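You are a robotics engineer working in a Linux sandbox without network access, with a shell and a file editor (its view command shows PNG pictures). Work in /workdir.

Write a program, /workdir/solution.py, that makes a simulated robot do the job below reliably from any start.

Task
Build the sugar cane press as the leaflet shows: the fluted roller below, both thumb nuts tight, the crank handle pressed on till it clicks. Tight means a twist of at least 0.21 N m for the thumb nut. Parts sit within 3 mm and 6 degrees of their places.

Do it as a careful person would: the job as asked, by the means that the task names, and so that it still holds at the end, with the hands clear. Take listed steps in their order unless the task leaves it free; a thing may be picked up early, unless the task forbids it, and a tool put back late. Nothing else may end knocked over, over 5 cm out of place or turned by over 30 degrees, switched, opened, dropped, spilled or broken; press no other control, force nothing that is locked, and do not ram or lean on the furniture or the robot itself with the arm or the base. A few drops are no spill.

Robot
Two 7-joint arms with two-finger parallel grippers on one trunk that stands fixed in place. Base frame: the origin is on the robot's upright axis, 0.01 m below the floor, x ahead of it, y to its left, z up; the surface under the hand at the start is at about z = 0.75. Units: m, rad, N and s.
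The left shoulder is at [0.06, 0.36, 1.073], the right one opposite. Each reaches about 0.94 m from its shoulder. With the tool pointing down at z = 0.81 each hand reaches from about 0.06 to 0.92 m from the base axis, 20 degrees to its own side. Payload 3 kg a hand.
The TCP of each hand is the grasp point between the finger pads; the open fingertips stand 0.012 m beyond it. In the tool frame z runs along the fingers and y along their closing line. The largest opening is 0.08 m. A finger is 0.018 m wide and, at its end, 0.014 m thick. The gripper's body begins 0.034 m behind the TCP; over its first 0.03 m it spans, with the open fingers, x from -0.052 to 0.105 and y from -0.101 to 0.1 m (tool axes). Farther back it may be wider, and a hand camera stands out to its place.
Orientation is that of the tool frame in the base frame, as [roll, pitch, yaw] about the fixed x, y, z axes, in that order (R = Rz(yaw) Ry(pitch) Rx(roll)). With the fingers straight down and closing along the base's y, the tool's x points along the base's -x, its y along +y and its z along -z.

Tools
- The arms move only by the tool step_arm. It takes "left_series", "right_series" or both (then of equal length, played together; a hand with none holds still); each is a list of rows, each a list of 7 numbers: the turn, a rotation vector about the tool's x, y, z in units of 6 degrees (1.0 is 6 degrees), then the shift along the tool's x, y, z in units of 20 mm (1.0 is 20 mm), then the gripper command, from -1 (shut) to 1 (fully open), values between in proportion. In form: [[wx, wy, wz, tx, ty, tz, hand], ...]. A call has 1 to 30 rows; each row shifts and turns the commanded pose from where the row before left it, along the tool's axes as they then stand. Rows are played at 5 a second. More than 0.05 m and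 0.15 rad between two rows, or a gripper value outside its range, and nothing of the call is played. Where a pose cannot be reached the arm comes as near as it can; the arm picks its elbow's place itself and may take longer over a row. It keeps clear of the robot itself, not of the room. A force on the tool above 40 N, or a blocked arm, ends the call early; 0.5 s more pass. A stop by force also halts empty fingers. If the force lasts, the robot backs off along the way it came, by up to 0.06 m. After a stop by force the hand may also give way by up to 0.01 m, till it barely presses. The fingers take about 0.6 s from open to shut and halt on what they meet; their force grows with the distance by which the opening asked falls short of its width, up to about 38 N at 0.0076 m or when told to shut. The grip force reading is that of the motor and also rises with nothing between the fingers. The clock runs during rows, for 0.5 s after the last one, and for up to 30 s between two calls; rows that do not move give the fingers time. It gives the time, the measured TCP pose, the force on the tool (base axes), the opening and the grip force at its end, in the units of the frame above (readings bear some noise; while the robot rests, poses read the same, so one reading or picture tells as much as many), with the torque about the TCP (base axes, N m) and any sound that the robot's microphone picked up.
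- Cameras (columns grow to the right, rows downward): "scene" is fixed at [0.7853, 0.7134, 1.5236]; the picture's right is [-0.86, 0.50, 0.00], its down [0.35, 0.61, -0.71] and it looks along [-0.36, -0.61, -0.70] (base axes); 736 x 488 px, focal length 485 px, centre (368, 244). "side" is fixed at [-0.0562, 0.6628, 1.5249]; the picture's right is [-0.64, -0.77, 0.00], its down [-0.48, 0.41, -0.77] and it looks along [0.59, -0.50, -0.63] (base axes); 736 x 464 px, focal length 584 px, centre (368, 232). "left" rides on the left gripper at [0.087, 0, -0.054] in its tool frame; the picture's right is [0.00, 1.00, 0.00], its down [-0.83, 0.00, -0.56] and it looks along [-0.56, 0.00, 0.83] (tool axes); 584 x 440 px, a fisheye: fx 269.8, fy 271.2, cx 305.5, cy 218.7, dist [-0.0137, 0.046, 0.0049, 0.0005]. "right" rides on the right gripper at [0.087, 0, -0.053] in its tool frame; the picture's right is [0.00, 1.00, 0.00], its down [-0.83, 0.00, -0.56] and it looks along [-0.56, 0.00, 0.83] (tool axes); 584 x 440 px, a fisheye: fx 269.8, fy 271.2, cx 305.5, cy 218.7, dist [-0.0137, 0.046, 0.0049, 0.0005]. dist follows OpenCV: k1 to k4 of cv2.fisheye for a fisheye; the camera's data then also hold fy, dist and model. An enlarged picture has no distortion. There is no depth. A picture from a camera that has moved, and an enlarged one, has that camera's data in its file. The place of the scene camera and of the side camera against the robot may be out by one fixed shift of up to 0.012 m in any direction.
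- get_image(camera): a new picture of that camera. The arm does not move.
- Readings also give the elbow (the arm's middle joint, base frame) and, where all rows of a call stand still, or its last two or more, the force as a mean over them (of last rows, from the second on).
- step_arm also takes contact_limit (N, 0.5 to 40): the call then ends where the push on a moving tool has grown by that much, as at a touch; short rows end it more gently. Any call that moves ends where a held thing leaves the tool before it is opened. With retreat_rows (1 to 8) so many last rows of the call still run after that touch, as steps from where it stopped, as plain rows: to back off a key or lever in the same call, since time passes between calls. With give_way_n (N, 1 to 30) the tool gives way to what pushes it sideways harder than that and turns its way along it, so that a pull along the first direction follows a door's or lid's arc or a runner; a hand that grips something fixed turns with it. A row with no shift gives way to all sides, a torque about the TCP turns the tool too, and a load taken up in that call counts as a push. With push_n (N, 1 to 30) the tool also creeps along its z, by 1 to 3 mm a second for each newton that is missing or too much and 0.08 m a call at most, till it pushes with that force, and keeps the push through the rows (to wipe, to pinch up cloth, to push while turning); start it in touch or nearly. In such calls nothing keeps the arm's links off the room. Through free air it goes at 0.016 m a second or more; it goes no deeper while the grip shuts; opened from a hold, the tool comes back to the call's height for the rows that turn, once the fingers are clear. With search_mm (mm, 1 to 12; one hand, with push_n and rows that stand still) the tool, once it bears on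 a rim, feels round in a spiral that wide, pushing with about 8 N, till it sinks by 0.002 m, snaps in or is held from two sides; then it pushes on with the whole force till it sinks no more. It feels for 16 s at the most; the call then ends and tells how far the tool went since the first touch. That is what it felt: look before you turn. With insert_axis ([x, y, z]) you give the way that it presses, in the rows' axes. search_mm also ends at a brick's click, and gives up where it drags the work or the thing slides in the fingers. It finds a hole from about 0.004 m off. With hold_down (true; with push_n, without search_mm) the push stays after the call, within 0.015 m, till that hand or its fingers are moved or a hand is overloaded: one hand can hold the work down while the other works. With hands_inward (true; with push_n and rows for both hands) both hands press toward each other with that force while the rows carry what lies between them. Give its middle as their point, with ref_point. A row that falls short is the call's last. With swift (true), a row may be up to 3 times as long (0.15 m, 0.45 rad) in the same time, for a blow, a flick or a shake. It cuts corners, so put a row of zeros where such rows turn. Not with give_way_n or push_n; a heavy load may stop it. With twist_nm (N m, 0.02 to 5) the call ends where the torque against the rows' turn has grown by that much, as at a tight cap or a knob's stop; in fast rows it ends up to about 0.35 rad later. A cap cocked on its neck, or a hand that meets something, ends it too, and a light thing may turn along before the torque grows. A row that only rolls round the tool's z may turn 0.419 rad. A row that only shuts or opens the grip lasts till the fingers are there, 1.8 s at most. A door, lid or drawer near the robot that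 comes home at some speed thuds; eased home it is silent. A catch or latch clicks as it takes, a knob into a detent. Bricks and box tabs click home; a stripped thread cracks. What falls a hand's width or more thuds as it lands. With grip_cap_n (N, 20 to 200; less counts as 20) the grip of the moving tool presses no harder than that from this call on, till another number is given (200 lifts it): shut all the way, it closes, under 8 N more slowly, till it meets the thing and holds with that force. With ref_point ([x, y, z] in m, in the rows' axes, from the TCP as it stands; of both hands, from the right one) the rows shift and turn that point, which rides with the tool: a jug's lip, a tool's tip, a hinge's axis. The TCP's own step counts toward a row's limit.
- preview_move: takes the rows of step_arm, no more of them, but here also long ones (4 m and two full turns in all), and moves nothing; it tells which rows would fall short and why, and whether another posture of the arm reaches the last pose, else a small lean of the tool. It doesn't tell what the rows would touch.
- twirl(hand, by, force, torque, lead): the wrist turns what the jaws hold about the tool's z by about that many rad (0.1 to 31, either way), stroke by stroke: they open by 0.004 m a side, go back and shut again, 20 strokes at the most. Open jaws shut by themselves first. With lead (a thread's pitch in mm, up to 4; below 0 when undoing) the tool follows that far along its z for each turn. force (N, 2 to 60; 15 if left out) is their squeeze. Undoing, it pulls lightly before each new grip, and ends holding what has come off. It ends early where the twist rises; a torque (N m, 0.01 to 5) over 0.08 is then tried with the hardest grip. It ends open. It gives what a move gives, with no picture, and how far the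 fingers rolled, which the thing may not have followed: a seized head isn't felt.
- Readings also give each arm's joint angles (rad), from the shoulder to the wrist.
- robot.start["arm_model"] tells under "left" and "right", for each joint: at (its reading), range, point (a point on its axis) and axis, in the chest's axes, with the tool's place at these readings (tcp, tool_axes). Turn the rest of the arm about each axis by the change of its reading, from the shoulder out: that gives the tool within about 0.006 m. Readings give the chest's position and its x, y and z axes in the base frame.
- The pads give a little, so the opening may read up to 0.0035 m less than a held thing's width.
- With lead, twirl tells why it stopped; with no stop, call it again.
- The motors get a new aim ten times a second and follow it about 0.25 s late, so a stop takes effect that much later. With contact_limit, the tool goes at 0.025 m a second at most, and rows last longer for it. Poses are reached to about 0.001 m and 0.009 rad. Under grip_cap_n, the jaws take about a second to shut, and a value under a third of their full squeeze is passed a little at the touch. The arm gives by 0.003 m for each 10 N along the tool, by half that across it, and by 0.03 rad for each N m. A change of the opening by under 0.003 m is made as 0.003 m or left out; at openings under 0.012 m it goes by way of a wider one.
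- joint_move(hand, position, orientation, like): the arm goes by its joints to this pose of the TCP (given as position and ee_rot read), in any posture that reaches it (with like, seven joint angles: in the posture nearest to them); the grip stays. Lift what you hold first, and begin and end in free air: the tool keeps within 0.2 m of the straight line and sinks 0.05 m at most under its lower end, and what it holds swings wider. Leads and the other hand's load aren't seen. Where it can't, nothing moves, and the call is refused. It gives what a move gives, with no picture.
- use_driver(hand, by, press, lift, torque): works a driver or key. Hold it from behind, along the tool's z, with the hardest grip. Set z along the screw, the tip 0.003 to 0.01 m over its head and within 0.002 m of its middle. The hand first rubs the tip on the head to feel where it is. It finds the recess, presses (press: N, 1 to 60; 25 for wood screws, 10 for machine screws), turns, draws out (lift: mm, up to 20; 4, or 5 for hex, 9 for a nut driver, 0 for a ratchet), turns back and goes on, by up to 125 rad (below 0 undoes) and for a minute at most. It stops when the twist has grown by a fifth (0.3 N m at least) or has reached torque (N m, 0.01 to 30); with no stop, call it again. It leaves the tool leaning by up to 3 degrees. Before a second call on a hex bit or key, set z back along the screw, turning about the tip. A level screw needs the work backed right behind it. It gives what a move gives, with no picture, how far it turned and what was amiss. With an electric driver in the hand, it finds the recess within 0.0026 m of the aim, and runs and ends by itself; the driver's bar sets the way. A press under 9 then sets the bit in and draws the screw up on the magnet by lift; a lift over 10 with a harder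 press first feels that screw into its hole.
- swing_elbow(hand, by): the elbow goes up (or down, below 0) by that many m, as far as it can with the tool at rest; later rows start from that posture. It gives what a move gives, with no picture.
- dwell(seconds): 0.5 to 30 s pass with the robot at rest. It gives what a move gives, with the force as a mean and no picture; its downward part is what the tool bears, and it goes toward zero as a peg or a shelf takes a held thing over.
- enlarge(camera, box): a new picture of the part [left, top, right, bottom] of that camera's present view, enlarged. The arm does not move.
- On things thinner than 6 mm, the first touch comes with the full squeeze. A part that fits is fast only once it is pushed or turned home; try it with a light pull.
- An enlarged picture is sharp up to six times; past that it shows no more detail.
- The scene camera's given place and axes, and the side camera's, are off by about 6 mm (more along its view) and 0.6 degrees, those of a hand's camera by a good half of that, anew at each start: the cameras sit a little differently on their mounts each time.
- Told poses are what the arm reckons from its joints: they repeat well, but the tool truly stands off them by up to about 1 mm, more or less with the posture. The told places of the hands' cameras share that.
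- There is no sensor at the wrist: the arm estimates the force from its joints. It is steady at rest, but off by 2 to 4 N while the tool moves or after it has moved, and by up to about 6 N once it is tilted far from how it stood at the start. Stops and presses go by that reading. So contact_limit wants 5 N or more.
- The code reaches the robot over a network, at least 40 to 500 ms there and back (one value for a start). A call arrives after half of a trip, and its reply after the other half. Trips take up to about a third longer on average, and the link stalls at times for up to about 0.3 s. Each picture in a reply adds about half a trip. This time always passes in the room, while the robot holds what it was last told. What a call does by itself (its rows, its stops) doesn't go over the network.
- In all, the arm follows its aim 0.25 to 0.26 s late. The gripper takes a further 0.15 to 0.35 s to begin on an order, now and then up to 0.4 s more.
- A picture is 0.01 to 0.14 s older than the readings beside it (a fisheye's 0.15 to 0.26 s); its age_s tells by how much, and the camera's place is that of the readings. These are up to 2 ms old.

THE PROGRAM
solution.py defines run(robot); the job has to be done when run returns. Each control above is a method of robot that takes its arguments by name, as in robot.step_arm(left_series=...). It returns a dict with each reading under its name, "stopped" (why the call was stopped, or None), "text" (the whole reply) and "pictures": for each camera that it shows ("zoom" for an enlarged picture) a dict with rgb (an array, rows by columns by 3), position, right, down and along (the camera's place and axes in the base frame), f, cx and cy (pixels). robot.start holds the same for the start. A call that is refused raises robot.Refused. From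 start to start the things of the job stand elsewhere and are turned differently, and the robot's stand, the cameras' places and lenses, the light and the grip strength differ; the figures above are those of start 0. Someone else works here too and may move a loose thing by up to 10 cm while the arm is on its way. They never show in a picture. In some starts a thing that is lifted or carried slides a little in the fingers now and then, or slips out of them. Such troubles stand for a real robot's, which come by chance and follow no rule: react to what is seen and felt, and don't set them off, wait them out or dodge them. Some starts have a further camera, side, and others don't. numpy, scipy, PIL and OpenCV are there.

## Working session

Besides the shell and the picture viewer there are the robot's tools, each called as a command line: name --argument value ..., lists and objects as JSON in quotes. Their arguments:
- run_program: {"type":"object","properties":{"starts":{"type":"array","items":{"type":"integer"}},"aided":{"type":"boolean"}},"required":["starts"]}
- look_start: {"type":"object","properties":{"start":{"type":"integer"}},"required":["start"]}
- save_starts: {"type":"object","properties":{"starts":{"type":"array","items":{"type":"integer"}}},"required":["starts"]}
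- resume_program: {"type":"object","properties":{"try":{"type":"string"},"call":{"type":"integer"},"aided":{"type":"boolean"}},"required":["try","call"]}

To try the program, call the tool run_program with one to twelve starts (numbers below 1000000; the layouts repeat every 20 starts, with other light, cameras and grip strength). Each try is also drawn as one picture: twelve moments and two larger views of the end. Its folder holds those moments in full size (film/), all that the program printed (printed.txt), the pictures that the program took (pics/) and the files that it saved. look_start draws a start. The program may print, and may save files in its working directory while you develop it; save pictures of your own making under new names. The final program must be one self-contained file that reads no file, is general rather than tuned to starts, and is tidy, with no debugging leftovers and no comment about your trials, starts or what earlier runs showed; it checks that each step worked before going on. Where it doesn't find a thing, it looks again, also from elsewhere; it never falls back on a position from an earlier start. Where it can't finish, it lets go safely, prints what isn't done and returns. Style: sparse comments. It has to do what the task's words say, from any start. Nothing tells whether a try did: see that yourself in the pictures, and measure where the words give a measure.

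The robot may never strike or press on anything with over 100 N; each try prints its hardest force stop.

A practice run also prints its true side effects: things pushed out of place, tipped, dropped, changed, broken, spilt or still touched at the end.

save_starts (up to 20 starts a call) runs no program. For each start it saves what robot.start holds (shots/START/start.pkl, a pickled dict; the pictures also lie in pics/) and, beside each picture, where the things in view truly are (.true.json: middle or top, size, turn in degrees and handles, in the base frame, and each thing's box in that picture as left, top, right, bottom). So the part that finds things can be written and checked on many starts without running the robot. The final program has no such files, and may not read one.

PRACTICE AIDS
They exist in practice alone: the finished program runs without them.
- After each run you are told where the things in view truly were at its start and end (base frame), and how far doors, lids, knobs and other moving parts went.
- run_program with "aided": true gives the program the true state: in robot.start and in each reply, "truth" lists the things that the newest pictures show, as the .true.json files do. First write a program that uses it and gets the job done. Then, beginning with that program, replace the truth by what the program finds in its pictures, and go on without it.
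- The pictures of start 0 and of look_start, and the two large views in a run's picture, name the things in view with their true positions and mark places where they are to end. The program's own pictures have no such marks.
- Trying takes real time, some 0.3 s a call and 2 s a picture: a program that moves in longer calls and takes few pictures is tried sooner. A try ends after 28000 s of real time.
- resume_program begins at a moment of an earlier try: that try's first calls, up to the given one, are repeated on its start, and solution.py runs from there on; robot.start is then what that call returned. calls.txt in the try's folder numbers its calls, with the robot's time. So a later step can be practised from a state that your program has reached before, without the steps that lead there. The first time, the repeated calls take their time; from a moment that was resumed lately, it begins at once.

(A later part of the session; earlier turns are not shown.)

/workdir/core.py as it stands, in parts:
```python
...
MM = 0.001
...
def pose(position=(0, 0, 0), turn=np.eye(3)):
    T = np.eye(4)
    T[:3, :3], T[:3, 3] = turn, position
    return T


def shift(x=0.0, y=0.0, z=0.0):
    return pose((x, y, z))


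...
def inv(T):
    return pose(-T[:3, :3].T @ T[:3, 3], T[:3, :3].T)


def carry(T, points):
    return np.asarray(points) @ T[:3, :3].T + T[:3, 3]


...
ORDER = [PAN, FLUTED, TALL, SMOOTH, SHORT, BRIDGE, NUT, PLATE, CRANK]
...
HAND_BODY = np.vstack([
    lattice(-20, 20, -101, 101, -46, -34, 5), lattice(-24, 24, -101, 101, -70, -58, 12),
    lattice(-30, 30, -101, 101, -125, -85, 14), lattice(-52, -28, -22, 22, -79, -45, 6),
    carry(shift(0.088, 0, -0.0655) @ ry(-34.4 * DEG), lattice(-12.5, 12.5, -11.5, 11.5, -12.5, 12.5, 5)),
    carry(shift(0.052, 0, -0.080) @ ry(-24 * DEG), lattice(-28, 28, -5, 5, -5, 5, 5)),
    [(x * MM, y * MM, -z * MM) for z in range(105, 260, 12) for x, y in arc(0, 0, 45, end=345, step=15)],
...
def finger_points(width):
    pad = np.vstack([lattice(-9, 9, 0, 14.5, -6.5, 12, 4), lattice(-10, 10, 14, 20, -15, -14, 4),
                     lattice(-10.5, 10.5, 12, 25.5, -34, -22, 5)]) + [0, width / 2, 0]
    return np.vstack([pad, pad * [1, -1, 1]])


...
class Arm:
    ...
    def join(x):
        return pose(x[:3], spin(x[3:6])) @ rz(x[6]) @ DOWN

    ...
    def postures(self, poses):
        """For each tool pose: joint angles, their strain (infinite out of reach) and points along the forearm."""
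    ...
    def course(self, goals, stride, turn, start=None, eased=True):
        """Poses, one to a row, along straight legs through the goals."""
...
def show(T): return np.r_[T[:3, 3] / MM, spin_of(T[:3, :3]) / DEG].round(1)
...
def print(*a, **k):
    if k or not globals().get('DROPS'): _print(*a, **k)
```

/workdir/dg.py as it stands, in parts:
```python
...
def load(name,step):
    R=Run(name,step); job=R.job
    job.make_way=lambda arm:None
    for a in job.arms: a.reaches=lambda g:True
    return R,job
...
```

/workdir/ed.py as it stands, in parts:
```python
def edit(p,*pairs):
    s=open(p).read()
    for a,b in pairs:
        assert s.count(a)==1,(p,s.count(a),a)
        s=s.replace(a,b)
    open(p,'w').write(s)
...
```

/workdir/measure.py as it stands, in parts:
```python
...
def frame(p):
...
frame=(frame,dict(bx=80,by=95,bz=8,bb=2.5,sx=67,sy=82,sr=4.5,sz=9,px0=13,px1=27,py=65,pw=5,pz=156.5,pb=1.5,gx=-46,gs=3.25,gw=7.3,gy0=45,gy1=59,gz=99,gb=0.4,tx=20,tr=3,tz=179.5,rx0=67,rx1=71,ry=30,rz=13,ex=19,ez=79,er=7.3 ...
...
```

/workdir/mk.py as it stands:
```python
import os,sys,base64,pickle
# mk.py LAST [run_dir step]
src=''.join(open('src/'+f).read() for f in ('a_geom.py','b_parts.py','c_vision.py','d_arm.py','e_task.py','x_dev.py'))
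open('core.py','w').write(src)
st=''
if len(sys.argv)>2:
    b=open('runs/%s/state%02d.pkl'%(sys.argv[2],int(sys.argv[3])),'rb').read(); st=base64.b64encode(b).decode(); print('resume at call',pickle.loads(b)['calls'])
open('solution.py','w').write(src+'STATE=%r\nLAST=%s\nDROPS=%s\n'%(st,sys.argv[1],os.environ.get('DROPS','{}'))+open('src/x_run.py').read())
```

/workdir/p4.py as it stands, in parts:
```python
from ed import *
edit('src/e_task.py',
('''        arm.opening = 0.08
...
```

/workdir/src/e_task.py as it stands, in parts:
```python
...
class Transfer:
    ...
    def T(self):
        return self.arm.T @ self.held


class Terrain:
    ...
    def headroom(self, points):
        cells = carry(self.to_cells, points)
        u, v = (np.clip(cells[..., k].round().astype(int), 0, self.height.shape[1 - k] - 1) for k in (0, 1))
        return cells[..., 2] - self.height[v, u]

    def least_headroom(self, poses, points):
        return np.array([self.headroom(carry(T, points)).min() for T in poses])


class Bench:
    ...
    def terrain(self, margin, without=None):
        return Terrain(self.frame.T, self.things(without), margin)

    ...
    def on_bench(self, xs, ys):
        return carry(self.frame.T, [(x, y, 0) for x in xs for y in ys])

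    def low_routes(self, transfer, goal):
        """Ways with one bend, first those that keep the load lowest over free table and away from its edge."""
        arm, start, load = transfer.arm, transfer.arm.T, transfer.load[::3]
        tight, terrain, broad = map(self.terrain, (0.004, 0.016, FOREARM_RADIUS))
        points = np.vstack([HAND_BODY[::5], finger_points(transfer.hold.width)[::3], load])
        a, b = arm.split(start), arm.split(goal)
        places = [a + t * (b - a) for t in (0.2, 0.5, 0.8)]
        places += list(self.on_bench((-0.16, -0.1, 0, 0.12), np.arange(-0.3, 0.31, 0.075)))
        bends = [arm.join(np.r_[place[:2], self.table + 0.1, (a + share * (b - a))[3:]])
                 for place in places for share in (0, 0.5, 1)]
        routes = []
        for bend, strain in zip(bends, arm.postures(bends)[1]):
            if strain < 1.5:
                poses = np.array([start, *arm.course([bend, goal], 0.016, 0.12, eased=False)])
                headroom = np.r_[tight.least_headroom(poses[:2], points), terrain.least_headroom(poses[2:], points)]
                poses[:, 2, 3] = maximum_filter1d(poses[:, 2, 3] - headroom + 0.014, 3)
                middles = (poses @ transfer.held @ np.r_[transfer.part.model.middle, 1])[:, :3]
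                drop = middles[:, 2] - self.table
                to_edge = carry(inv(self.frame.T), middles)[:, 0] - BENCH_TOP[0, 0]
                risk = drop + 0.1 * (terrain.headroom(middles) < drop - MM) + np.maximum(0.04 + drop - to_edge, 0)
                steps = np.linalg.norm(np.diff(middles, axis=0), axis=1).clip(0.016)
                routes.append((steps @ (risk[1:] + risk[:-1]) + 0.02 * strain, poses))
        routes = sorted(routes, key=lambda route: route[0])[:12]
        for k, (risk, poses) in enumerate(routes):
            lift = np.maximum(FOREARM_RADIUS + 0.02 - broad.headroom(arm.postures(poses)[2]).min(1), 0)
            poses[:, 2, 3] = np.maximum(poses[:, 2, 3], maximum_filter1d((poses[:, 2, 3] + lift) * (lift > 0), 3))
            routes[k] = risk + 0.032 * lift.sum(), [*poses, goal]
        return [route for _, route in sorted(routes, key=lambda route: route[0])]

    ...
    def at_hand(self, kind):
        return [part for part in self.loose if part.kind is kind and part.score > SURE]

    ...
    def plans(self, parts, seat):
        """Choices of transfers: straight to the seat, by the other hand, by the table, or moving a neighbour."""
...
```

```bash
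cd /workdir && cat dg.py && cat > t22.py <<'E'
from dg import *
import glob
step=int(sys.argv[1])
STEPS=[(k,s) for k in ORDER for s in k.seats]
for d in sorted(glob.glob('runs/03[56]_start*'))[int(sys.argv[2])::2]:
    name=os.path.basename(d)
    R,job=load(name,step); kind,seat=STEPS[step]
    parts=job.at_hand(kind)
    tr=next(filter(None,map(job.first_in_reach,job.plans(parts,seat))),None)
    if not tr or tr.stopover or tr.onward: print(name,'-'); continue
    arm=tr.arm; job.loose.remove(tr.part); T=tr.grasp
    arm.state[arm.name+'_position']=T[:3,3]; arm.state[arm.name+'_ee_rot']=Rotation.from_matrix(T[:3,:3]).as_euler('xyz')
    t0=time.time()
    route=job.low_routes(tr,pose(tr.back)@tr.goal@inv(tr.held))[0]
    m=np.array([carry(inv(job.frame.T)@T@tr.held,kind.model.middle) for T in route])/MM
    print(name[-3:],arm.name[0],'hx',int(tr.hold.G[0,3]/MM),len(route),' '.join('%d,%d:%d'%tuple(p) for p in m[::-1][:21:3][::-1]),'max',int(m[:,2].max()),'%.1fs'%(time.time()-t0))
E
python3 mk.py 12; (python3 t22.py 0 0 > o1.txt & python3 t22.py 0 1 > o2.txt; wait; cat o1.txt o2.txt)
```

```text
from offv import *
from why import why
names=lambda t:t.kind.name if t.kind else [k for k,m in MODELS.items() if m is t.model][0]
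def load(name,step):
    R=Run(name,step); job=R.job
    job.make_way=lambda arm:None
    for a in job.arms: a.reaches=lambda g:True
    return R,job
def listing(job):
    for t in job.things(): print('  ',names(t),show(t.T),round(t.score,2))
def survey_views(R,close=False):
    log=[l.split() for l in open(R.d+'/log.txt')]; out=[]
    for w in log:
        if len(w)>2 and w[1]=='calibrated':
            cs=sorted(R.files)
            out+=[R.view(c,w[2],0.08) for c in ([c for c in cs if c<=int(w[0])][-4:] if close else [c for c in cs if c>int(w[0])][:4])]
    return out
RUNS=[os.path.basename(os.path.dirname(f)) for f in sorted(glob.glob('runs/0*/state00.pkl')) if int(f[5:8])>=17]
181 r hx -63 30 -8,302:44 6,258:93 9,208:137 10,155:185 9,98:207 5,39:207 0,0:126 max 207 0.4s
185 l hx 63 40 19,198:82 35,174:82 56,150:81 41,109:207 25,68:185 10,27:207 0,0:126 max 207 0.5s
189 r hx 63 38 -153,188:51 -127,154:51 -100,121:170 -73,88:206 -46,55:207 -18,22:207 0,0:126 max 207 0.5s
193 r hx -63 30 -35,279:71 -29,230:54 -22,181:54 -16,131:207 -10,82:207 -4,32:207 0,0:126 max 207 0.4s
197 r hx -63 32 -73,267:35 -59,226:35 -45,184:51 -32,134:185 -19,84:207 -7,33:207 0,0:126 max 207 0.5s
200 r hx -63 22 -116,265:41 -90,238:51 -67,194:99 -46,143:127 -27,90:207 -10,36:207 0,0:126 max 207 0.4s
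204 r hx -63 30 -78,252:54 -64,208:54 -50,163:81 -36,118:207 -22,74:207 -9,29:207 0,0:126 max 207 0.4s
208 l hx 63 24 -131,119:36 -99,134:36 -63,150:147 -46,109:207 -28,68:207 -11,27:207 0,0:126 max 207 0.4s
212 r hx -63 28 -55,211:54 -42,186:36 -36,162:44 -26,117:207 -16,73:207 -6,29:207 0,0:126 max 207 0.4s
216 r hx -63 31 -89,279:134 -73,230:134 -56,181:133 -40,132:207 -25,82:207 -9,33:207 0,0:126 max 207 0.5s
183 r hx -63 31 -37,246:53 -31,207:80 -25,162:80 -18,118:207 -11,74:207 -4,29:207 0,0:126 max 207 0.5s
187 r hx -63 29 -80,252:36 -66,208:36 -51,163:50 -37,118:207 -23,74:207 -9,29:207 0,0:126 max 207 0.4s
191 r hx 63 30 -38,176:77 -23,152:185 -21,116:185 -18,82:207 -13,50:197 -6,19:207 0,0:126 max 207 0.4s
195 l hx 63 29 153,176:92 130,139:80 102,106:207 71,76:207 43,47:208 16,18:208 0,0:126 max 208 0.4s
199 r hx -63 31 -78,252:54 -64,208:80 -50,163:81 -36,118:207 -22,74:207 -9,29:207 0,0:126 max 207 0.4s
202 r hx -63 32 -96,287:54 -78,237:53 -60,187:53 -42,136:185 -26,85:207 -10,34:207 0,0:126 max 207 0.4s
206 r hx -63 27 -42,245:27 -31,207:27 -25,162:36 -18,118:207 -11,74:207 -4,29:207 0,0:126 max 207 0.4s
210 r hx -63 22 -170,124:51 -156,102:51 -114,72:127 -75,48:185 -41,28:207 -14,11:207 0,0:126 max 207 0.4s
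214 r hx -63 31 -34,290:54 -27,242:54 -20,191:103 -13,139:185 -8,87:207 -3,35:207 0,0:126 max 207 0.5s
218 r hx 63 40 -97,203:81 -82,166:81 -66,129:127 -49,93:207 -31,58:207 -12,23:207 0,0:126 max 207 0.5s
```

```bash
cd /workdir && cp -r src src_v8 && cat > /tmp/e.py <<'E'
from ed import *
edit('src/e_task.py',
("""        places += list(self.on_bench((-0.16, -0.1, 0, 0.12), np.arange(-0.3, 0.31, 0.075)))
""","""        places += list(self.on_bench((-0.18, -0.1, 0, 0.12), np.arange(-0.3, 0.31, 0.075)))
"""),
("""                risk = drop + 0.1 * (terrain.headroom(middles) < drop - MM) + np.maximum(0.04 + drop - to_edge, 0)
""","""                over_things = terrain.headroom(middles) < drop - MM
                risk = drop + (0.1 + 60 * drop ** 3) * over_things + np.maximum(0.04 + drop - to_edge, 0)
"""))
E
PYTHONPATH=. python3 /tmp/e.py; python3 mk.py 12; (python3 t22.py 0 0 > o1.txt & python3 t22.py 0 1 > o2.txt; wait; cat o1.txt o2.txt)
```

```text
181 r hx -63 30 -8,302:44 6,258:93 9,208:137 10,155:185 9,98:207 5,39:207 0,0:126 max 207 0.4s
185 l hx 63 40 40,237:52 52,210:81 41,165:81 30,120:207 18,75:207 7,30:207 0,0:126 max 207 0.5s
189 r hx 63 48 -240,12:38 -213,0:48 -167,0:60 -121,0:140 -76,0:140 -30,0:140 0,0:126 max 140 0.5s
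193 r hx -63 27 -45,247:81 -31,207:54 -25,162:54 -18,118:207 -11,74:207 -4,29:207 0,0:126 max 207 0.4s
197 r hx -63 32 -73,267:35 -59,226:35 -45,184:51 -32,134:185 -19,84:207 -7,33:207 0,0:126 max 207 0.4s
200 r hx -63 24 -117,288:27 -94,260:28 -69,212:114 -45,159:126 -24,102:207 -8,41:207 0,0:126 max 207 0.4s
204 r hx -63 30 -42,244:81 -31,203:54 -24,160:81 -17,116:207 -11,72:207 -4,29:207 0,0:126 max 207 0.4s
208 l hx 63 30 -240,7:28 -213,0:27 -167,0:67 -121,0:147 -76,0:147 -30,0:147 0,0:126 max 147 0.3s
212 r hx -63 36 -94,252:36 -77,208:80 -60,163:80 -44,118:207 -27,74:207 -11,29:207 0,0:126 max 207 0.4s
216 r hx -63 29 -83,301:134 -70,255:134 -51,204:134 -34,150:133 -19,95:207 -6,38:207 0,0:126 max 207 0.4s
183 r hx -63 34 -114,136:51 -121,92:127 -128,47:127 -100,25:127 -59,14:193 -22,5:185 0,0:126 max 193 0.4s
187 r hx -63 29 -80,252:36 -66,208:36 -51,163:50 -37,118:207 -23,74:207 -9,29:207 0,0:126 max 207 0.4s
191 r hx 63 33 -23,212:77 -21,172:53 -19,133:185 -16,96:207 -11,59:197 -5,23:207 0,0:126 max 207 0.4s
195 l hx 63 31 79,234:80 52,210:80 41,165:80 30,120:207 18,75:207 7,29:207 0,0:126 max 207 0.4s
199 r hx -63 32 -94,252:54 -77,208:81 -60,163:81 -44,118:207 -27,74:207 -11,29:207 0,0:126 max 207 0.4s
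202 r hx -63 36 -94,252:53 -77,208:53 -60,163:51 -44,118:207 -27,74:207 -11,29:207 0,0:126 max 207 0.4s
206 r hx -63 31 -104,135:127 -107,91:185 -111,48:185 -115,4:127 -72,2:127 -28,1:127 0,0:126 max 185 0.4s
210 r hx -63 22 -175,120:51 -167,95:51 -132,67:99 -87,43:185 -48,25:185 -16,9:185 0,0:126 max 185 0.4s
214 r hx -63 31 -50,282:54 -42,232:54 -32,183:99 -23,133:207 -13,83:207 -5,33:207 0,0:126 max 207 0.4s
218 r hx 63 40 -97,203:81 -82,166:81 -66,129:127 -49,93:207 -31,58:207 -12,23:207 0,0:126 max 207 0.4s
```

```bash
cd /workdir && cat > t23.py <<'E'
from dg import *
import glob
STEPS=[(k,s) for k in ORDER for s in k.seats]
for name in ('035_start181','035_start187','036_start202','036_start206'):
    R,job=load(name,0); kind,seat=STEPS[0]
    parts=job.at_hand(kind)
    tr=next(filter(None,map(job.first_in_reach,job.plans(parts,seat))),None)
    arm=tr.arm; job.loose.remove(tr.part)
    goal=pose(tr.back)@tr.goal@inv(tr.held)
    pts=np.vstack([HAND_BODY[::5], finger_points(tr.hold.width)[::3]])
    ter=job.terrain(0.016)
    print(name,show(job.frame.T))
    for dx in (-0.15,-0.12,-0.09,-0.06,-0.03,0,0.06,0.12):
        T=pose(dx*job.frame.T[:3,0])@goal
        print('  ',dx,arm.postures([T])[1],arm.postures([shift(z=-0.035)@T])[1],ter.least_headroom([T],pts)/MM,ter.least_headroom([T],tr.load)/MM)
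E
python3 t23.py
```

```text
035_start181 [ 521.9 -216.8  731.1    0.     0.    -5. ]
   -0.15 [inf] [inf] [123.] [89.41]
   -0.12 [inf] [inf] [123.] [13.2]
   -0.09 [0.98] [1.35] [69.2] [13.2]
   -0.06 [0.58] [0.93] [62.7] [13.2]
   -0.03 [0.31] [0.64] [66.67] [13.2]
   0 [0.18] [0.49] [62.7] [13.2]
   0.06 [0.01] [0.28] [17.25] [33.1]
   0.12 [0.] [0.03] [60.] [88.]
035_start187 [ 523.3 -124.9  739.3    0.     0.     3.8]
   -0.15 [1.13] [1.54] [116.68] [60.68]
   -0.12 [0.7] [1.08] [70.68] [13.2]
   -0.09 [0.38] [0.73] [69.2] [13.2]
   -0.06 [0.17] [0.5] [62.7] [13.2]
   -0.03 [0.09] [0.39] [66.67] [13.2]
   0 [0.01] [0.29] [62.7] [13.2]
   0.06 [0.] [0.07] [17.25] [33.1]
   0.12 [0.] [0.] [60.] [68.]
036_start202 [ 487.3 -100.1  740.6    0.     0.     4.5]
   -0.15 [inf] [inf] [73.84] [60.14]
   -0.12 [0.89] [1.29] [70.14] [13.2]
   -0.09 [0.53] [0.9] [69.2] [13.2]
   -0.06 [0.27] [0.61] [62.7] [13.2]
   -0.03 [0.12] [0.44] [66.67] [13.2]
   0 [0.05] [0.35] [62.7] [13.2]
   0.06 [0.] [0.14] [17.25] [33.1]
   0.12 [0.] [0.] [60.] [99.5]
036_start206 [ 469.6 -104.1  744.9    0.     0.    -2.3]
   -0.15 [1.18] [1.63] [115.98] [59.98]
   -0.12 [0.85] [1.26] [115.98] [13.2]
   -0.09 [0.54] [0.92] [69.2] [13.2]
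   -0.06 [0.29] [0.65] [62.7] [13.2]
   -0.03 [0.12] [0.46] [66.67] [13.2]
   0 [0.05] [0.36] [62.7] [13.2]
   0.06 [0.] [0.18] [17.25] [33.1]
   0.12 [0.] [0.] [60.] [99.5]
```

```bash
cd /workdir && cat > /tmp/e.py <<'E'
from ed import *
edit('src/e_task.py',
('''        """Ways with one bend, first those that keep the load lowest over free table and away from its edge."""
''','''        """Ways with a bend or two, first those that keep the load lowest over free table and away from its edge."""
'''),
("""        routes = []
        for bend, strain in zip(bends, arm.postures(bends)[1]):
            if strain < 1.5:
                poses = np.array([start, *arm.course([bend, goal], 0.016, 0.12, eased=False)])
""","""        ahead, routes = self.frame.T[:3, 0], []
        ways = [[bend] for bend in bends]
        ways += [[bend, pose(ahead * (ahead @ (bend - goal)[:3, 3])) @ goal] for bend in bends[2::3]]
        for way, strain in zip(ways, np.maximum(*(arm.postures([way[k] for way in ways])[1] for k in (0, -1)))):
            if strain < 1.5:
                poses = np.array([start, *arm.course([*way, goal], 0.016, 0.12, eased=False)])
"""))
E
PYTHONPATH=. python3 /tmp/e.py; python3 mk.py 12; (python3 t22.py 0 0 > o1.txt & python3 t22.py 0 1 > o2.txt; wait; cat o1.txt o2.txt)
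```

```text
181 r hx -63 30 -8,302:44 6,258:93 9,208:137 10,155:185 9,98:207 5,39:207 0,0:126 max 207 0.6s
185 l hx 63 52 -243,15:36 -213,0:54 -167,0:67 -121,0:147 -76,0:147 -30,0:147 0,0:126 max 147 0.7s
189 r hx 63 48 -240,12:38 -213,0:48 -167,0:60 -121,0:140 -76,0:140 -30,0:140 0,0:126 max 140 0.7s
193 r hx -63 32 -116,132:81 -116,88:127 -116,44:127 -116,0:127 -72,0:127 -29,0:127 0,0:126 max 127 0.6s
197 r hx -63 38 -116,142:53 -116,94:127 -116,47:127 -116,0:127 -72,0:127 -29,0:127 0,0:126 max 127 0.6s
200 r hx -63 30 -113,138:80 -116,87:127 -116,43:127 -116,0:127 -72,0:127 -29,0:127 0,0:126 max 127 0.5s
204 r hx -63 36 -116,132:81 -116,88:127 -116,44:127 -116,0:127 -72,0:127 -29,0:127 0,0:126 max 127 0.6s
208 l hx 63 34 -243,12:27 -213,0:27 -167,0:67 -121,0:147 -76,0:147 -30,0:147 0,0:126 max 147 0.4s
212 r hx -63 38 -116,142:80 -116,94:127 -116,47:127 -116,0:127 -72,0:127 -29,0:127 0,0:126 max 127 0.6s
216 r hx -63 37 -116,142:81 -116,94:127 -116,47:127 -116,0:127 -72,0:127 -29,0:127 0,0:126 max 134 0.5s
183 r hx -63 48 183,73:152 183,29:152 168,0:152 122,0:95 76,0:118 30,0:127 0,0:126 max 152 0.6s
187 r hx -63 33 -116,132:50 -116,88:127 -116,44:127 -116,0:127 -72,0:127 -29,0:127 0,0:126 max 127 0.6s
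191 r hx 63 33 -23,212:77 -21,172:53 -19,133:185 -16,96:207 -11,59:197 -5,23:207 0,0:126 max 207 0.5s
195 l hx 63 34 106,155:117 106,108:201 106,62:207 106,15:185 75,0:107 30,0:127 0,0:126 max 207 0.6s
199 r hx -63 37 -116,142:81 -116,94:127 -116,47:127 -116,0:127 -72,0:127 -29,0:127 0,0:126 max 127 0.6s
202 r hx -63 37 -116,132:47 -116,88:127 -116,44:127 -116,0:127 -72,0:127 -29,0:127 0,0:126 max 127 0.6s
206 r hx -63 32 -111,128:127 -116,87:127 -116,43:127 -116,0:127 -72,0:127 -29,0:127 0,0:126 max 127 0.5s
210 r hx -63 29 -120,95:127 -116,87:127 -116,43:127 -116,0:127 -72,0:127 -29,0:127 0,0:126 max 127 0.6s
214 r hx -63 40 -116,132:81 -116,88:127 -116,44:127 -116,0:127 -72,0:127 -29,0:127 0,0:126 max 127 0.6s
218 r hx 63 49 -167,21:129 -163,-11:93 -163,0:80 -118,0:127 -74,0:127 -29,0:127 0,0:126 max 129 0.5s
```

```bash
cd /workdir && cat > /tmp/e.py <<'E'
from ed import *
edit('src/e_task.py',
("""+ np.maximum(0.04 + drop - to_edge, 0)
""","""+ 3 * np.maximum(0.05 + drop / 2 - to_edge, 0)
"""))
E
PYTHONPATH=. python3 /tmp/e.py; python3 mk.py 12; (python3 t22.py 0 0 > o1.txt & python3 t22.py 0 1 > o2.txt; wait; cat o1.txt o2.txt | grep -v -- '-116,0:127 -72'); DROPS='{0:(-13,2)}' python3 mk.py 1
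```

```text
181 r hx -63 30 -8,302:44 6,258:93 9,208:137 10,155:185 9,98:207 5,39:207 0,0:126 max 207 0.6s
185 l hx 63 57 -116,139:124 -116,93:176 -116,46:176 -116,0:147 -73,0:147 -29,0:147 0,0:126 max 176 0.6s
189 r hx 63 48 -240,12:38 -213,0:48 -167,0:60 -121,0:140 -76,0:140 -30,0:140 0,0:126 max 140 0.6s
208 l hx 63 25 -138,83:127 -112,78:185 -102,51:185 -102,12:185 -73,0:147 -29,0:147 0,0:126 max 185 0.4s
183 r hx -63 34 -114,136:51 -121,92:127 -128,47:127 -100,25:127 -59,14:193 -22,5:185 0,0:126 max 193 0.6s
191 r hx 63 29 -122,125:81 -123,89:81 -100,66:185 -76,46:185 -50,27:207 -20,10:207 0,0:126 max 207 0.5s
195 l hx 63 34 106,155:117 106,108:201 106,62:207 106,15:185 75,0:107 30,0:127 0,0:126 max 207 0.6s
218 r hx 63 49 -167,21:129 -163,-11:93 -163,0:80 -118,0:127 -74,0:127 -29,0:127 0,0:126 max 129 0.6s
```

run_program --starts '[193,197,200,204,212,216,187,199,202,206]' --aided true

```text
start 193: the program ran to its end; ended at 209 s after 113 calls; force stops 0; side effects: none; picture: runs/041_start193/film.png
truly, at the start (base frame, m): juice pan middle [0.431, 0.267, 0.747], turned 100.0 degrees; fluted roller middle [0.518, -0.309, 0.764], turned 149.0 degrees; smooth roller middle [0.601, -0.329, 0.764], turned 152.0 degrees; tall block middle [0.385, 0.072, 0.759], turned -129.0 degrees; short block middle [0.308, -0.124, 0.745], turned -70.0 degrees; tall block middle [0.402, 0.168, 0.759], turned -34.0 degrees; short block middle [0.693, 0.028, 0.745], turned -13.0 degrees; top bridge middle [0.578, 0.112, 0.746], turned 97.0 degrees; feed plate middle [0.628, 0.293, 0.789], turned -84.0 degrees; thumb nut middle [0.375, -0.078, 0.743], turned 168.0 degrees; thumb nut middle [0.463, 0.082, 0.743], turned 43.0 degrees; crank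 handle middle [0.435, -0.48, 0.745], turned -40.0 degrees; cane press leaflet middle [0.807, -0.146, 0.865], turned -98.0 degrees; roller rest middle [0.563, -0.311, 0.739], turned -115.0 degrees; plate rest middle [0.628, 0.293, 0.745], turned -84.0 degrees
truly, at the end (base frame, m): juice pan middle [0.517, -0.08, 0.755], turned 84.0 degrees; fluted roller middle [0.518, -0.309, 0.764], turned 149.0 degrees; smooth roller middle [0.601, -0.329, 0.764], turned 152.0 degrees; tall block middle [0.385, 0.072, 0.759], turned -129.0 degrees; short block middle [0.308, -0.124, 0.745], turned -70.0 degrees; tall block middle [0.402, 0.168, 0.759], turned -34.0 degrees; short block middle [0.693, 0.028, 0.745], turned -13.0 degrees; top bridge middle [0.578, 0.112, 0.746], turned 97.0 degrees; feed plate middle [0.628, 0.293, 0.789], turned -84.0 degrees; thumb nut middle [0.375, -0.078, 0.743], turned 168.0 degrees; thumb nut middle [0.463, 0.082, 0.743], turned 43.0 degrees; crank handle middle [0.435, -0.48, 0.745], turned -40.0 degrees

start 197: the program ran to its end; ended at 252 s after 120 calls; force stops 0; side effects: none; picture: runs/041_start197/film.png
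truly, at the start (base frame, m): juice pan middle [0.426, 0.341, 0.749], turned 106.0 degrees; fluted roller middle [0.441, -0.432, 0.766], turned -175.0 degrees; smooth roller middle [0.52, -0.399, 0.766], turned -172.0 degrees; tall block middle [0.672, -0.055, 0.761], turned -146.0 degrees; short block middle [0.558, -0.261, 0.746], turned 29.0 degrees; tall block middle [0.61, 0.085, 0.761], turned 128.0 degrees; short block middle [0.562, 0.019, 0.746], turned -86.0 degrees; top bridge middle [0.38, 0.055, 0.748], turned 94.0 degrees; feed plate middle [0.553, 0.258, 0.791], turned -68.0 degrees; thumb nut middle [0.628, -0.284, 0.745], turned -154.0 degrees; thumb nut middle [0.364, -0.065, 0.745], turned -104.0 degrees; crank handle middle [0.324, -0.352, 0.747], turned 10.0 degrees; plate rest middle [0.553, 0.258, 0.747], turned -68.0 degrees; roller rest middle [0.479, -0.407, 0.741], turned -79.0 degrees
truly, at the end (base frame, m): juice pan middle [0.514, -0.118, 0.757], turned -96.0 degrees; fluted roller middle [0.441, -0.432, 0.766], turned -175.0 degrees; smooth roller middle [0.52, -0.399, 0.766], turned -172.0 degrees; tall block middle [0.672, -0.055, 0.761], turned -146.0 degrees; short block middle [0.558, -0.261, 0.746], turned 29.0 degrees; tall block middle [0.61, 0.085, 0.761], turned 128.0 degrees; short block middle [0.562, 0.019, 0.746], turned -86.0 degrees; top bridge middle [0.38, 0.055, 0.748], turned 94.0 degrees; feed plate middle [0.553, 0.258, 0.791], turned -68.0 degrees; thumb nut middle [0.628, -0.284, 0.745], turned -154.0 degrees; thumb nut middle [0.363, -0.039, 0.748], turned -124.0 degrees; crank handle middle [0.324, -0.352, 0.747], turned 10.0 degrees

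start 200: the program ran to its end; ended at 199 s after 113 calls; force stops 0; side effects: none; picture: runs/041_start200/film.png
truly, at the start (base frame, m): juice pan middle [0.348, 0.279, 0.764], turned 4.0 degrees; fluted roller middle [0.557, -0.274, 0.781], turned -180.0 degrees; smooth roller middle [0.639, -0.247, 0.781], turned -177.0 degrees; tall block middle [0.331, 0.085, 0.776], turned -156.0 degrees; short block middle [0.356, 0.153, 0.761], turned 25.0 degrees; tall block middle [0.438, 0.405, 0.776], turned 157.0 degrees; short block middle [0.528, 0.49, 0.761], turned 61.0 degrees; top bridge middle [0.559, 0.25, 0.763], turned 171.0 degrees; feed plate middle [0.539, 0.38, 0.806], turned -105.0 degrees; thumb nut middle [0.428, -0.368, 0.76], turned -51.0 degrees; thumb nut middle [0.545, -0.143, 0.76], turned -168.0 degrees; crank handle middle [0.415, -0.225, 0.762], turned 25.0 degrees; cane press leaflet middle [0.826, -0.058, 0.882], turned -84.0 degrees; plate rest middle [0.539, 0.38, 0.762], turned -105.0 degrees; roller rest middle [0.597, -0.252, 0.756], turned -84.0 degrees
truly, at the end (base frame, m): juice pan middle [0.514, 0.006, 0.772], turned 94.0 degrees; fluted roller middle [0.557, -0.274, 0.781], turned -180.0 degrees; smooth roller middle [0.639, -0.247, 0.781], turned -177.0 degrees; tall block middle [0.331, 0.085, 0.776], turned -156.0 degrees; short block middle [0.356, 0.153, 0.761], turned 25.0 degrees; tall block middle [0.438, 0.405, 0.776], turned 157.0 degrees; short block middle [0.528, 0.49, 0.761], turned 61.0 degrees; top bridge middle [0.559, 0.25, 0.763], turned 171.0 degrees; feed plate middle [0.539, 0.38, 0.806], turned -105.0 degrees; thumb nut middle [0.428, -0.368, 0.76], turned -51.0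 degrees; thumb nut middle [0.545, -0.143, 0.76], turned -168.0 degrees; crank handle middle [0.415, -0.225, 0.762], turned 25.0 degrees

start 204: the program ran to its end; ended at 193 s after 102 calls; force stops 0; side effects: none; picture: runs/041_start204/film.png
truly, at the start (base frame, m): juice pan middle [0.37, 0.241, 0.762], turned 83.0 degrees; fluted roller middle [0.495, -0.385, 0.78], turned 172.0 degrees; smooth roller middle [0.579, -0.369, 0.78], turned 175.0 degrees; tall block middle [0.516, 0.17, 0.775], turned -94.0 degrees; short block middle [0.271, 0.001, 0.76], turned 56.0 degrees; tall block middle [0.386, -0.024, 0.775], turned -36.0 degrees; short block middle [0.338, -0.155, 0.76], turned -133.0 degrees; top bridge middle [0.457, 0.062, 0.761], turned 11.0 degrees; feed plate middle [0.501, 0.25, 0.804], turned -66.0 degrees; thumb nut middle [0.617, -0.258, 0.758], turned -167.0 degrees; thumb nut middle [0.387, -0.282, 0.758], turned 81.0 degrees; crank handle middle [0.398, -0.403, 0.76], turned -4.0 degrees; plate rest middle [0.501, 0.25, 0.76], turned -66.0 degrees; roller rest middle [0.537, -0.368, 0.755], turned -92.0 degrees; cane press leaflet middle [0.799, -0.215, 0.881], turned -86.0 degrees
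truly, at the end (base frame, m): juice pan middle [0.468, -0.131, 0.774], turned 91.0 degrees; fluted roller middle [0.495, -0.385, 0.78], turned 172.0 degrees; smooth roller middle [0.579, -0.369, 0.78], turned 175.0 degrees; tall block middle [0.516, 0.17, 0.775], turned -94.0 degrees; short block middle [0.271, 0.001, 0.76], turned 56.0 degrees; tall block middle [0.386, -0.024, 0.775], turned -36.0 degrees; short block middle [0.338, -0.155, 0.76], turned -133.0 degrees; top bridge middle [0.457, 0.062, 0.761], turned 11.0 degrees; feed plate middle [0.501, 0.25, 0.804], turned -66.0 degrees; thumb nut middle [0.617, -0.258, 0.758], turned -167.0 degrees; thumb nut middle [0.387, -0.282, 0.758], turned 81.0 degrees; crank handle middle [0.398, -0.403, 0.76], turned -4.0 degrees

start 212: the program ran to its end; ended at 185 s after 104 calls; force stops 0; side effects: none; picture: runs/041_start212/film.png
truly, at the start (base frame, m): juice pan middle [0.353, 0.212, 0.751], turned 4.0 degrees; fluted roller middle [0.543, -0.399, 0.769], turned -155.0 degrees; smooth roller middle [0.606, -0.341, 0.769], turned -152.0 degrees; tall block middle [0.418, -0.235, 0.764], turned -48.0 degrees; short block middle [0.325, -0.116, 0.749], turned 171.0 degrees; tall block middle [0.327, 0.047, 0.764], turned -11.0 degrees; short block middle [0.566, 0.25, 0.749], turned 131.0 degrees; top bridge middle [0.52, 0.143, 0.75], turned -13.0 degrees; feed plate middle [0.442, 0.334, 0.793], turned -95.0 degrees; thumb nut middle [0.514, -0.226, 0.747], turned 97.0 degrees; thumb nut middle [0.341, -0.258, 0.747], turned 68.0 degrees; crank handle middle [0.35, -0.463, 0.749], turned 16.0 degrees; plate rest middle [0.442, 0.334, 0.749], turned -95.0 degrees;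 roller rest middle [0.57, -0.363, 0.744], turned -59.0 degrees; cane press leaflet middle [0.792, -0.096, 0.87], turned -90.0 degrees
truly, at the end (base frame, m): juice pan middle [0.488, -0.093, 0.759], turned 92.0 degrees; fluted roller middle [0.543, -0.399, 0.769], turned -155.0 degrees; smooth roller middle [0.606, -0.341, 0.769], turned -152.0 degrees; tall block middle [0.418, -0.235, 0.764], turned -48.0 degrees; short block middle [0.325, -0.116, 0.749], turned 171.0 degrees; tall block middle [0.327, 0.047, 0.764], turned -11.0 degrees; short block middle [0.566, 0.25, 0.749], turned 131.0 degrees; top bridge middle [0.52, 0.143, 0.75], turned -13.0 degrees; feed plate middle [0.442, 0.334, 0.793], turned -95.0 degrees; thumb nut middle [0.514, -0.226, 0.747], turned 97.0 degrees; thumb nut middle [0.341, -0.258, 0.747], turned 68.0 degrees; crank handle middle [0.35, -0.463, 0.749], turned 16.0 degrees

start 216: the program ran to its end; ended at 230 s after 111 calls; force stops 0; side effects: none; picture: runs/041_start216/film.png
truly, at the start (base frame, m): juice pan middle [0.631, 0.268, 0.75], turned -23.0 degrees; fluted roller middle [0.789, -0.462, 0.768], turned -171.0 degrees; smooth roller middle [0.866, -0.424, 0.768], turned -168.0 degrees; tall block middle [0.546, -0.054, 0.762], turned 15.0 degrees; short block middle [0.575, 0.129, 0.748], turned -25.0 degrees; tall block middle [0.867, -0.124, 0.762], turned 85.0 degrees; short block middle [0.581, -0.292, 0.748], turned -73.0 degrees; top bridge middle [0.851, 0.038, 0.749], turned -22.0 degrees; feed plate middle [0.683, 0.117, 0.792], turned -77.0 degrees; thumb nut middle [0.549, -0.172, 0.746], turned 45.0 degrees; thumb nut middle [0.515, -0.392, 0.746], turned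 106.0 degrees; crank handle middle [0.601, -0.415, 0.748], turned -19.0 degrees; plate rest middle [0.683, 0.117, 0.748], turned -77.0 degrees; roller rest middle [0.825, -0.434, 0.743], turned -75.0 degrees
truly, at the end (base frame, m): juice pan middle [0.723, -0.164, 0.758], turned -88.0 degrees; fluted roller middle [0.789, -0.462, 0.768], turned -171.0 degrees; smooth roller middle [0.866, -0.424, 0.768], turned -168.0 degrees; tall block middle [0.546, -0.054, 0.762], turned 15.0 degrees; short block middle [0.575, 0.129, 0.748], turned -25.0 degrees; tall block middle [0.867, -0.124, 0.762], turned 85.0 degrees; short block middle [0.581, -0.292, 0.748], turned -73.0 degrees; top bridge middle [0.851, 0.038, 0.749], turned -22.0 degrees; feed plate middle [0.683, 0.117, 0.792], turned -77.0 degrees; thumb nut middle [0.549, -0.172, 0.746], turned 45.0 degrees; thumb nut middle [0.515, -0.392, 0.746], turned 106.0 degrees; crank handle middle [0.601, -0.415, 0.748], turned -19.0 degrees

start 187: the program ran to its end; ended at 229 s after 115 calls; force stops 0; side effects: none; picture: runs/041_start187/film.png
truly, at the start (base frame, m): juice pan middle [0.379, 0.14, 0.753], turned 35.0 degrees; fluted roller middle [0.505, -0.412, 0.77], turned 173.0 degrees; smooth roller middle [0.589, -0.395, 0.77], turned 177.0 degrees; tall block middle [0.376, -0.126, 0.765], turned 64.0 degrees; short block middle [0.381, -0.212, 0.75], turned -133.0 degrees; tall block middle [0.598, 0.033, 0.765], turned 16.0 degrees; short block middle [0.391, -0.023, 0.75], turned 9.0 degrees; top bridge middle [0.57, 0.121, 0.752], turned 178.0 degrees; feed plate middle [0.555, 0.228, 0.795], turned -103.0 degrees; thumb nut middle [0.652, -0.141, 0.749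], turned 157.0 degrees; thumb nut middle [0.406, -0.512, 0.749], turned -163.0 degrees; crank handle middle [0.363, -0.426, 0.751], turned 20.0 degrees; plate rest middle [0.555, 0.228, 0.751], turned -103.0 degrees; roller rest middle [0.547, -0.395, 0.745], turned -91.0 degrees; cane press leaflet middle [0.791, 0.002, 0.871], turned -85.0 degrees
truly, at the end (base frame, m): juice pan middle [0.524, -0.125, 0.761], turned 94.0 degrees; fluted roller middle [0.505, -0.412, 0.77], turned 173.0 degrees; smooth roller middle [0.589, -0.395, 0.77], turned 177.0 degrees; tall block middle [0.376, -0.126, 0.765], turned 64.0 degrees; short block middle [0.381, -0.212, 0.75], turned -133.0 degrees; tall block middle [0.598, 0.033, 0.765], turned 16.0 degrees; short block middle [0.391, -0.023, 0.75], turned 9.0 degrees; top bridge middle [0.57, 0.121, 0.752], turned 178.0 degrees; feed plate middle [0.555, 0.228, 0.795], turned -103.0 degrees; thumb nut middle [0.652, -0.141, 0.749], turned 157.0 degrees; thumb nut middle [0.406, -0.512, 0.749], turned -163.0 degrees; crank handle middle [0.363, -0.426, 0.751], turned 20.0 degrees

start 199: the program ran to its end; ended at 1026 s after 425 calls; force stops 0; side effects: none; picture: runs/041_start199/film.png
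truly, at the start (base frame, m): juice pan middle [0.43, 0.269, 0.752], turned -102.0 degrees; fluted roller middle [0.452, -0.403, 0.77], turned -176.0 degrees; smooth roller middle [0.531, -0.37, 0.77], turned -172.0 degrees; tall block middle [0.309, -0.056, 0.765], turned -86.0 degrees; short block middle [0.32, 0.091, 0.75], turned -67.0 degrees; tall block middle [0.363, 0.004, 0.765], turned -3.0 degrees; short block middle [0.323, -0.229, 0.75], turned 95.0 degrees; top bridge middle [0.475, 0.093, 0.751], turned 106.0 degrees; feed plate middle [0.582, 0.168, 0.794], turned -105.0 degrees; thumb nut middle [0.313, -0.28, 0.748], turned 139.0 degrees; thumb nut middle [0.615, -0.286, 0.748], turned -12.0 degrees; crank handle middle [0.347, -0.457, 0.75], turned 8.0 degrees; roller rest middle [0.49, -0.378, 0.745], turned -79.0 degrees; cane press leaflet middle [0.77, -0.072, 0.871], turned -92.0 degrees; plate rest middle [0.582, 0.168, 0.75], turned -105.0 degrees
truly, at the end (base frame, m): juice pan middle [0.351, -0.14, 0.76], turned 142.0 degrees; fluted roller middle [0.452, -0.403, 0.77], turned -176.0 degrees; smooth roller middle [0.531, -0.37, 0.77], turned -172.0 degrees; tall block middle [0.291, -0.056, 0.765], turned -100.0 degrees; short block middle [0.32, 0.091, 0.75], turned -67.0 degrees; tall block middle [0.363, 0.004, 0.765], turned -3.0 degrees; short block middle [0.323, -0.231, 0.75], turned 91.0 degrees; top bridge middle [0.475, 0.093, 0.751], turned 106.0 degrees; feed plate middle [0.582, 0.168, 0.794], turned -105.0 degrees; thumb nut middle [0.313, -0.28, 0.748], turned 139.0 degrees; thumb nut middle [0.615, -0.286, 0.748], turned -12.0 degrees; crank handle middle [0.347, -0.457, 0.75], turned 8.0 degrees

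start 202: the program ran to its end; ended at 1237 s after 571 calls; force stops 0; side effects: none; picture: runs/041_start202/film.png
truly, at the start (base frame, m): juice pan middle [0.366, 0.317, 0.754], turned -178.0 degrees; fluted roller middle [0.548, -0.32, 0.772], turned 149.0 degrees; smooth roller middle [0.631, -0.339, 0.772], turned 152.0 degrees; tall block middle [0.33, -0.142, 0.767], turned -152.0 degrees; short block middle [0.312, 0.197, 0.752], turned -113.0 degrees; tall block middle [0.558, 0.046, 0.767], turned -125.0 degrees; short block middle [0.462, 0.067, 0.752], turned -12.0 degrees; top bridge middle [0.439, 0.154, 0.753], turned 22.0 degrees; feed plate middle [0.57, 0.231, 0.796], turned -101.0 degrees; thumb nut middle [0.614, -0.084, 0.75], turned -37.0 degrees; thumb nut middle [0.347, -0.038, 0.75], turned -59.0 degrees; crank handle middle [0.395, -0.334, 0.752], turned -16.0 degrees; plate rest middle [0.57, 0.231, 0.752], turned -101.0 degrees; roller rest middle [0.593, -0.322, 0.747], turned -115.0 degrees; cane press leaflet middle [0.807, -0.041, 0.873], turned -84.0 degrees
truly, at the end (base frame, m): juice pan middle [0.329, -0.136, 0.754], turned 68.0 degrees; fluted roller middle [0.548, -0.32, 0.772], turned 149.0 degrees; smooth roller middle [0.631, -0.339, 0.772], turned 152.0 degrees; tall block middle [0.292, -0.207, 0.751], turned -145.0 degrees; short block middle [0.312, 0.197, 0.752], turned -113.0 degrees; tall block middle [0.558, 0.046, 0.767], turned -125.0 degrees; short block middle [0.462, 0.067, 0.752], turned -12.0 degrees; top bridge middle [0.439, 0.154, 0.753], turned 22.0 degrees; feed plate middle [0.57, 0.231, 0.796], turned -101.0 degrees; thumb nut middle [0.614, -0.084, 0.75],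 turned -37.0 degrees; thumb nut middle [0.347, -0.038, 0.75], turned -59.0 degrees; crank handle middle [0.395, -0.334, 0.752], turned -16.0 degrees

start 206: the program ran to its end; ended at 211 s after 114 calls; force stops 0; side effects: none; picture: runs/041_start206/film.png
truly, at the start (base frame, m): juice pan middle [0.392, 0.21, 0.759], turned -106.0 degrees; fluted roller middle [0.397, -0.353, 0.777], turned 170.0 degrees; smooth roller middle [0.482, -0.341, 0.777], turned 173.0 degrees; tall block middle [0.621, -0.222, 0.771], turned -163.0 degrees; short block middle [0.327, 0.33, 0.757], turned -54.0 degrees; tall block middle [0.29, -0.159, 0.771], turned -105.0 degrees; short block middle [0.331, 0.004, 0.757], turned 173.0 degrees; top bridge middle [0.595, 0.039, 0.758], turned -62.0 degrees; feed plate middle [0.653, 0.265, 0.801], turned -104.0 degrees; thumb nut middle [0.605, -0.301, 0.755], turned -135.0 degrees; thumb nut middle [0.436, -0.499, 0.755], turned -77.0 degrees; crank handle middle [0.272, -0.442, 0.757], turned -7.0 degrees; plate rest middle [0.653, 0.265, 0.757], turned -104.0 degrees; cane press leaflet middle [0.786, -0.151, 0.878], turned -90.0 degrees; roller rest middle [0.44, -0.339, 0.752], turned -94.0 degrees
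truly, at the end (base frame, m): juice pan middle [0.469, -0.103, 0.767], turned 88.0 degrees; fluted roller middle [0.397, -0.353, 0.777], turned 170.0 degrees; smooth roller middle [0.482, -0.341, 0.777], turned 173.0 degrees; tall block middle [0.621, -0.222, 0.771], turned -163.0 degrees; short block middle [0.327, 0.33, 0.757], turned -54.0 degrees; tall block middle [0.29, -0.159, 0.771], turned -105.0 degrees; short block middle [0.331, 0.004, 0.757], turned 173.0 degrees; top bridge middle [0.595, 0.039, 0.758], turned -62.0 degrees; feed plate middle [0.653, 0.265, 0.801], turned -104.0 degrees; thumb nut middle [0.605, -0.301, 0.755], turned -135.0 degrees; thumb nut middle [0.436, -0.499, 0.755], turned -77.0 degrees; crank handle middle [0.272, -0.442, 0.757], turned -7.0 degrees
```

```bash
cd /workdir && for s in 193 197 200 204 212 216 187 199 202 206; do echo "== $s"; grep -E "CHAOS|TRUE|FAILED" runs/041_start$s/log.txt | sed -E 's/ +/ /g'; done; grep -h -B1 "TRUE juice" runs/03*/log.txt runs/040*/log.txt | grep -E "CHAOS|TRUE" | sed -E 's/ +/ /g' | paste - - | cut -c1-170 | head -40
```

```text
== 193
 66 CHAOS 34 36 [-14. 0.8 112.4 -0. -0.1 0.2]
 71 TRUE juice pan (-52, -2, 27) [ 8. 46.] 94 tilt 4
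== 197
 67 CHAOS 36 41 [-57.1 -1. 113.8 0.2 -0.4 0.3]
 72 TRUE juice pan (-108, 2, 24) [ 1. 46.] 90 tilt 8
== 200
 66 CHAOS 31 36 [-58.1 -0. 114.3 0.3 0.1 0.1]
 71 TRUE juice pan (-107, -2, 23) [ 0. 46.] 91 tilt 8
== 204
 95 CHAOS 35 34 [ 1. -0.3 112.1 -0.1 0.3 0.2]
 100 TRUE juice pan (-24, 1, 25) [ 7. 43.] 90 tilt 3
== 212
 97 CHAOS 58 57 [ 1. 0. 113.1 -0. -0. 0.1]
 102 TRUE juice pan (0, -1, 21) [ 7. 35.] 90 tilt 0
== 216
 66 CHAOS 38 42 [-42.9 -0.4 110.9 -0.2 -0.1 0.1]
 71 TRUE juice pan (-73, -1, 27) [ 2. 52.] -89 tilt 10
== 187
 66 CHAOS 36 35 [ 0.7 0.1 112.3 -0. -0. 0.1]
 71 TRUE juice pan (-12, -5, 26) [ 9. 43.] 86 tilt 3
== 199
 66 CHAOS 31 39 [-100.9 0.4 114.2 -0.3 0.3 0.1]
 71 TRUE juice pan (-130, -30, 20) [-1. 43.] 141 tilt 174
 423 FAILED 0 no juice pan is in sight
== 202
 70 CHAOS 34 41 [-87.8 1.5 114.5 0.3 0.2 -0. ]
 75 TRUE juice pan (-161, -11, 14) [-0. 28.] 77 tilt 0
 569 FAILED 0 no juice pan is in sight
== 206
 65 CHAOS 29 34 [-58. 0.2 114.4 -0. -0.1 0.1]
 70 TRUE juice pan (-119, -2, 21) [-1. 43.] -91 tilt 7
 71 TRUE juice pan (-73, 214, 19) [ 1. 38.] -39 tilt 4	 73 TRUE juice pan (11, 187, 19) [-0. 37.] 130 tilt 3
 72 TRUE juice pan (-139, 71, 18) [ 0. 37.] 105 tilt 3	 71 TRUE juice pan (-37, 211, 21) [ 8. 36.] -105 tilt 180
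 71 TRUE juice pan (25, 138, 19) [ 1. 38.] 109 tilt 5	 72 TRUE juice pan (-78, -1, 27) [-1. 54.] -86 tilt 11
 70 TRUE juice pan (-124, 339, 18) [ 2. 33.] 106 tilt 1	 73 TRUE juice pan (75, 223, 18) [-1. 37.] -170 tilt 6
 70 TRUE juice pan (-67, 429, 17) [-0. 33.] -25 tilt 2	 71 TRUE juice pan (-107, 274, 42) [ 1. 84.] 137 tilt 26
 90 TRUE juice pan (-47, 317, 13) [-1. 27.] -101 tilt 0	 71 TRUE juice pan (-50, 292, 18) [ 0. 36.] 68 tilt 4
 70 TRUE juice pan (-11, 278, 14) [ 0. 28.] 155 tilt 0	 71 TRUE juice pan (-86, 267, 13) [ 0. 28.] 82 tilt 0
 71 TRUE juice pan (-129, 66, 37) [21. 53.] -162 tilt 2	 71 TRUE juice pan (-125, 232, 14) [ 0. 28.] -34 tilt 0
 70 TRUE juice pan (-55, 127, 20) [-0. 40.] 124 tilt 8	 70 TRUE juice pan (200, 251, 14) [ 0. 28.] -48 tilt 0
 101 TRUE juice pan (-123, 322, 14) [ 1. 29.] 111 tilt 0	 71 TRUE juice pan (-87, 272, 19) [-1. 38.] -102 tilt 5
 71 TRUE juice pan (-87, 234, 18) [ 0. 36.] -40 tilt 4	 72 TRUE juice pan (-100, 407, 13) [-1. 27.] 165 tilt 0
 71 TRUE juice pan (-78, 225, 29) [-0. 57.] 101 tilt 22	 71 TRUE juice pan (-62, 271, 13) [-0. 28.] -94 tilt 0
 70 TRUE juice pan (13, 256, 21) [ 8. 37.] -7 tilt 180	 71 TRUE juice pan (-181, 141, 14) [-0. 28.] 2 tilt 0
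 70 TRUE juice pan (-33, 150, 14) [-1. 27.] 90 tilt 0	 72 TRUE juice pan (-56, 418, 13) [-1. 27.] 140 tilt 0
 70 TRUE juice pan (-76, 222, 17) [ 0. 34.] 19 tilt 5	 71 TRUE juice pan (-82, 338, 13) [-1. 27.] 95 tilt 0
 67 CHAOS 38 40 [ 0.4 0.3 168.2 0.2 -0.2 -0. ]	 72 TRUE juice pan (144, 49, 25) [-1. 51.] 91 tilt 9
 72 TRUE juice pan (-224, -148, 14) [-0. 28.] -78 tilt 0	 71 TRUE juice pan (117, 129, 20) [ 1. 39.] -11 tilt 173
 90 CHAOS 37 38 [ 1.5 -0.9 136.7 0.5 0.4 -0. ]	 95 TRUE juice pan (0, 1, 22) [ 8. 36.] 91 tilt 0
 72 TRUE juice pan (-206, 123, 22) [-8. 53.] -119 tilt 167	 66 CHAOS 35 38 [ 1.3 0.4 193.7 0.3 -0.1 0.3]
 71 TRUE juice pan (97, 16, 24) [-0. 49.] 72 tilt 8	 76 CHAOS 33 36 [ -0.2 -1.2 189.5 0.5 -0.1 0.1]
 81 TRUE juice pan (86, 3, 25) [-0. 51.] 155 tilt 11	 69 CHAOS 48 48 [ 1.4 -0.1 112.8 -0.1 -0. 0.2]
 74 TRUE juice pan (3, -7, 26) [ 8. 43.] 82 tilt 3	
```

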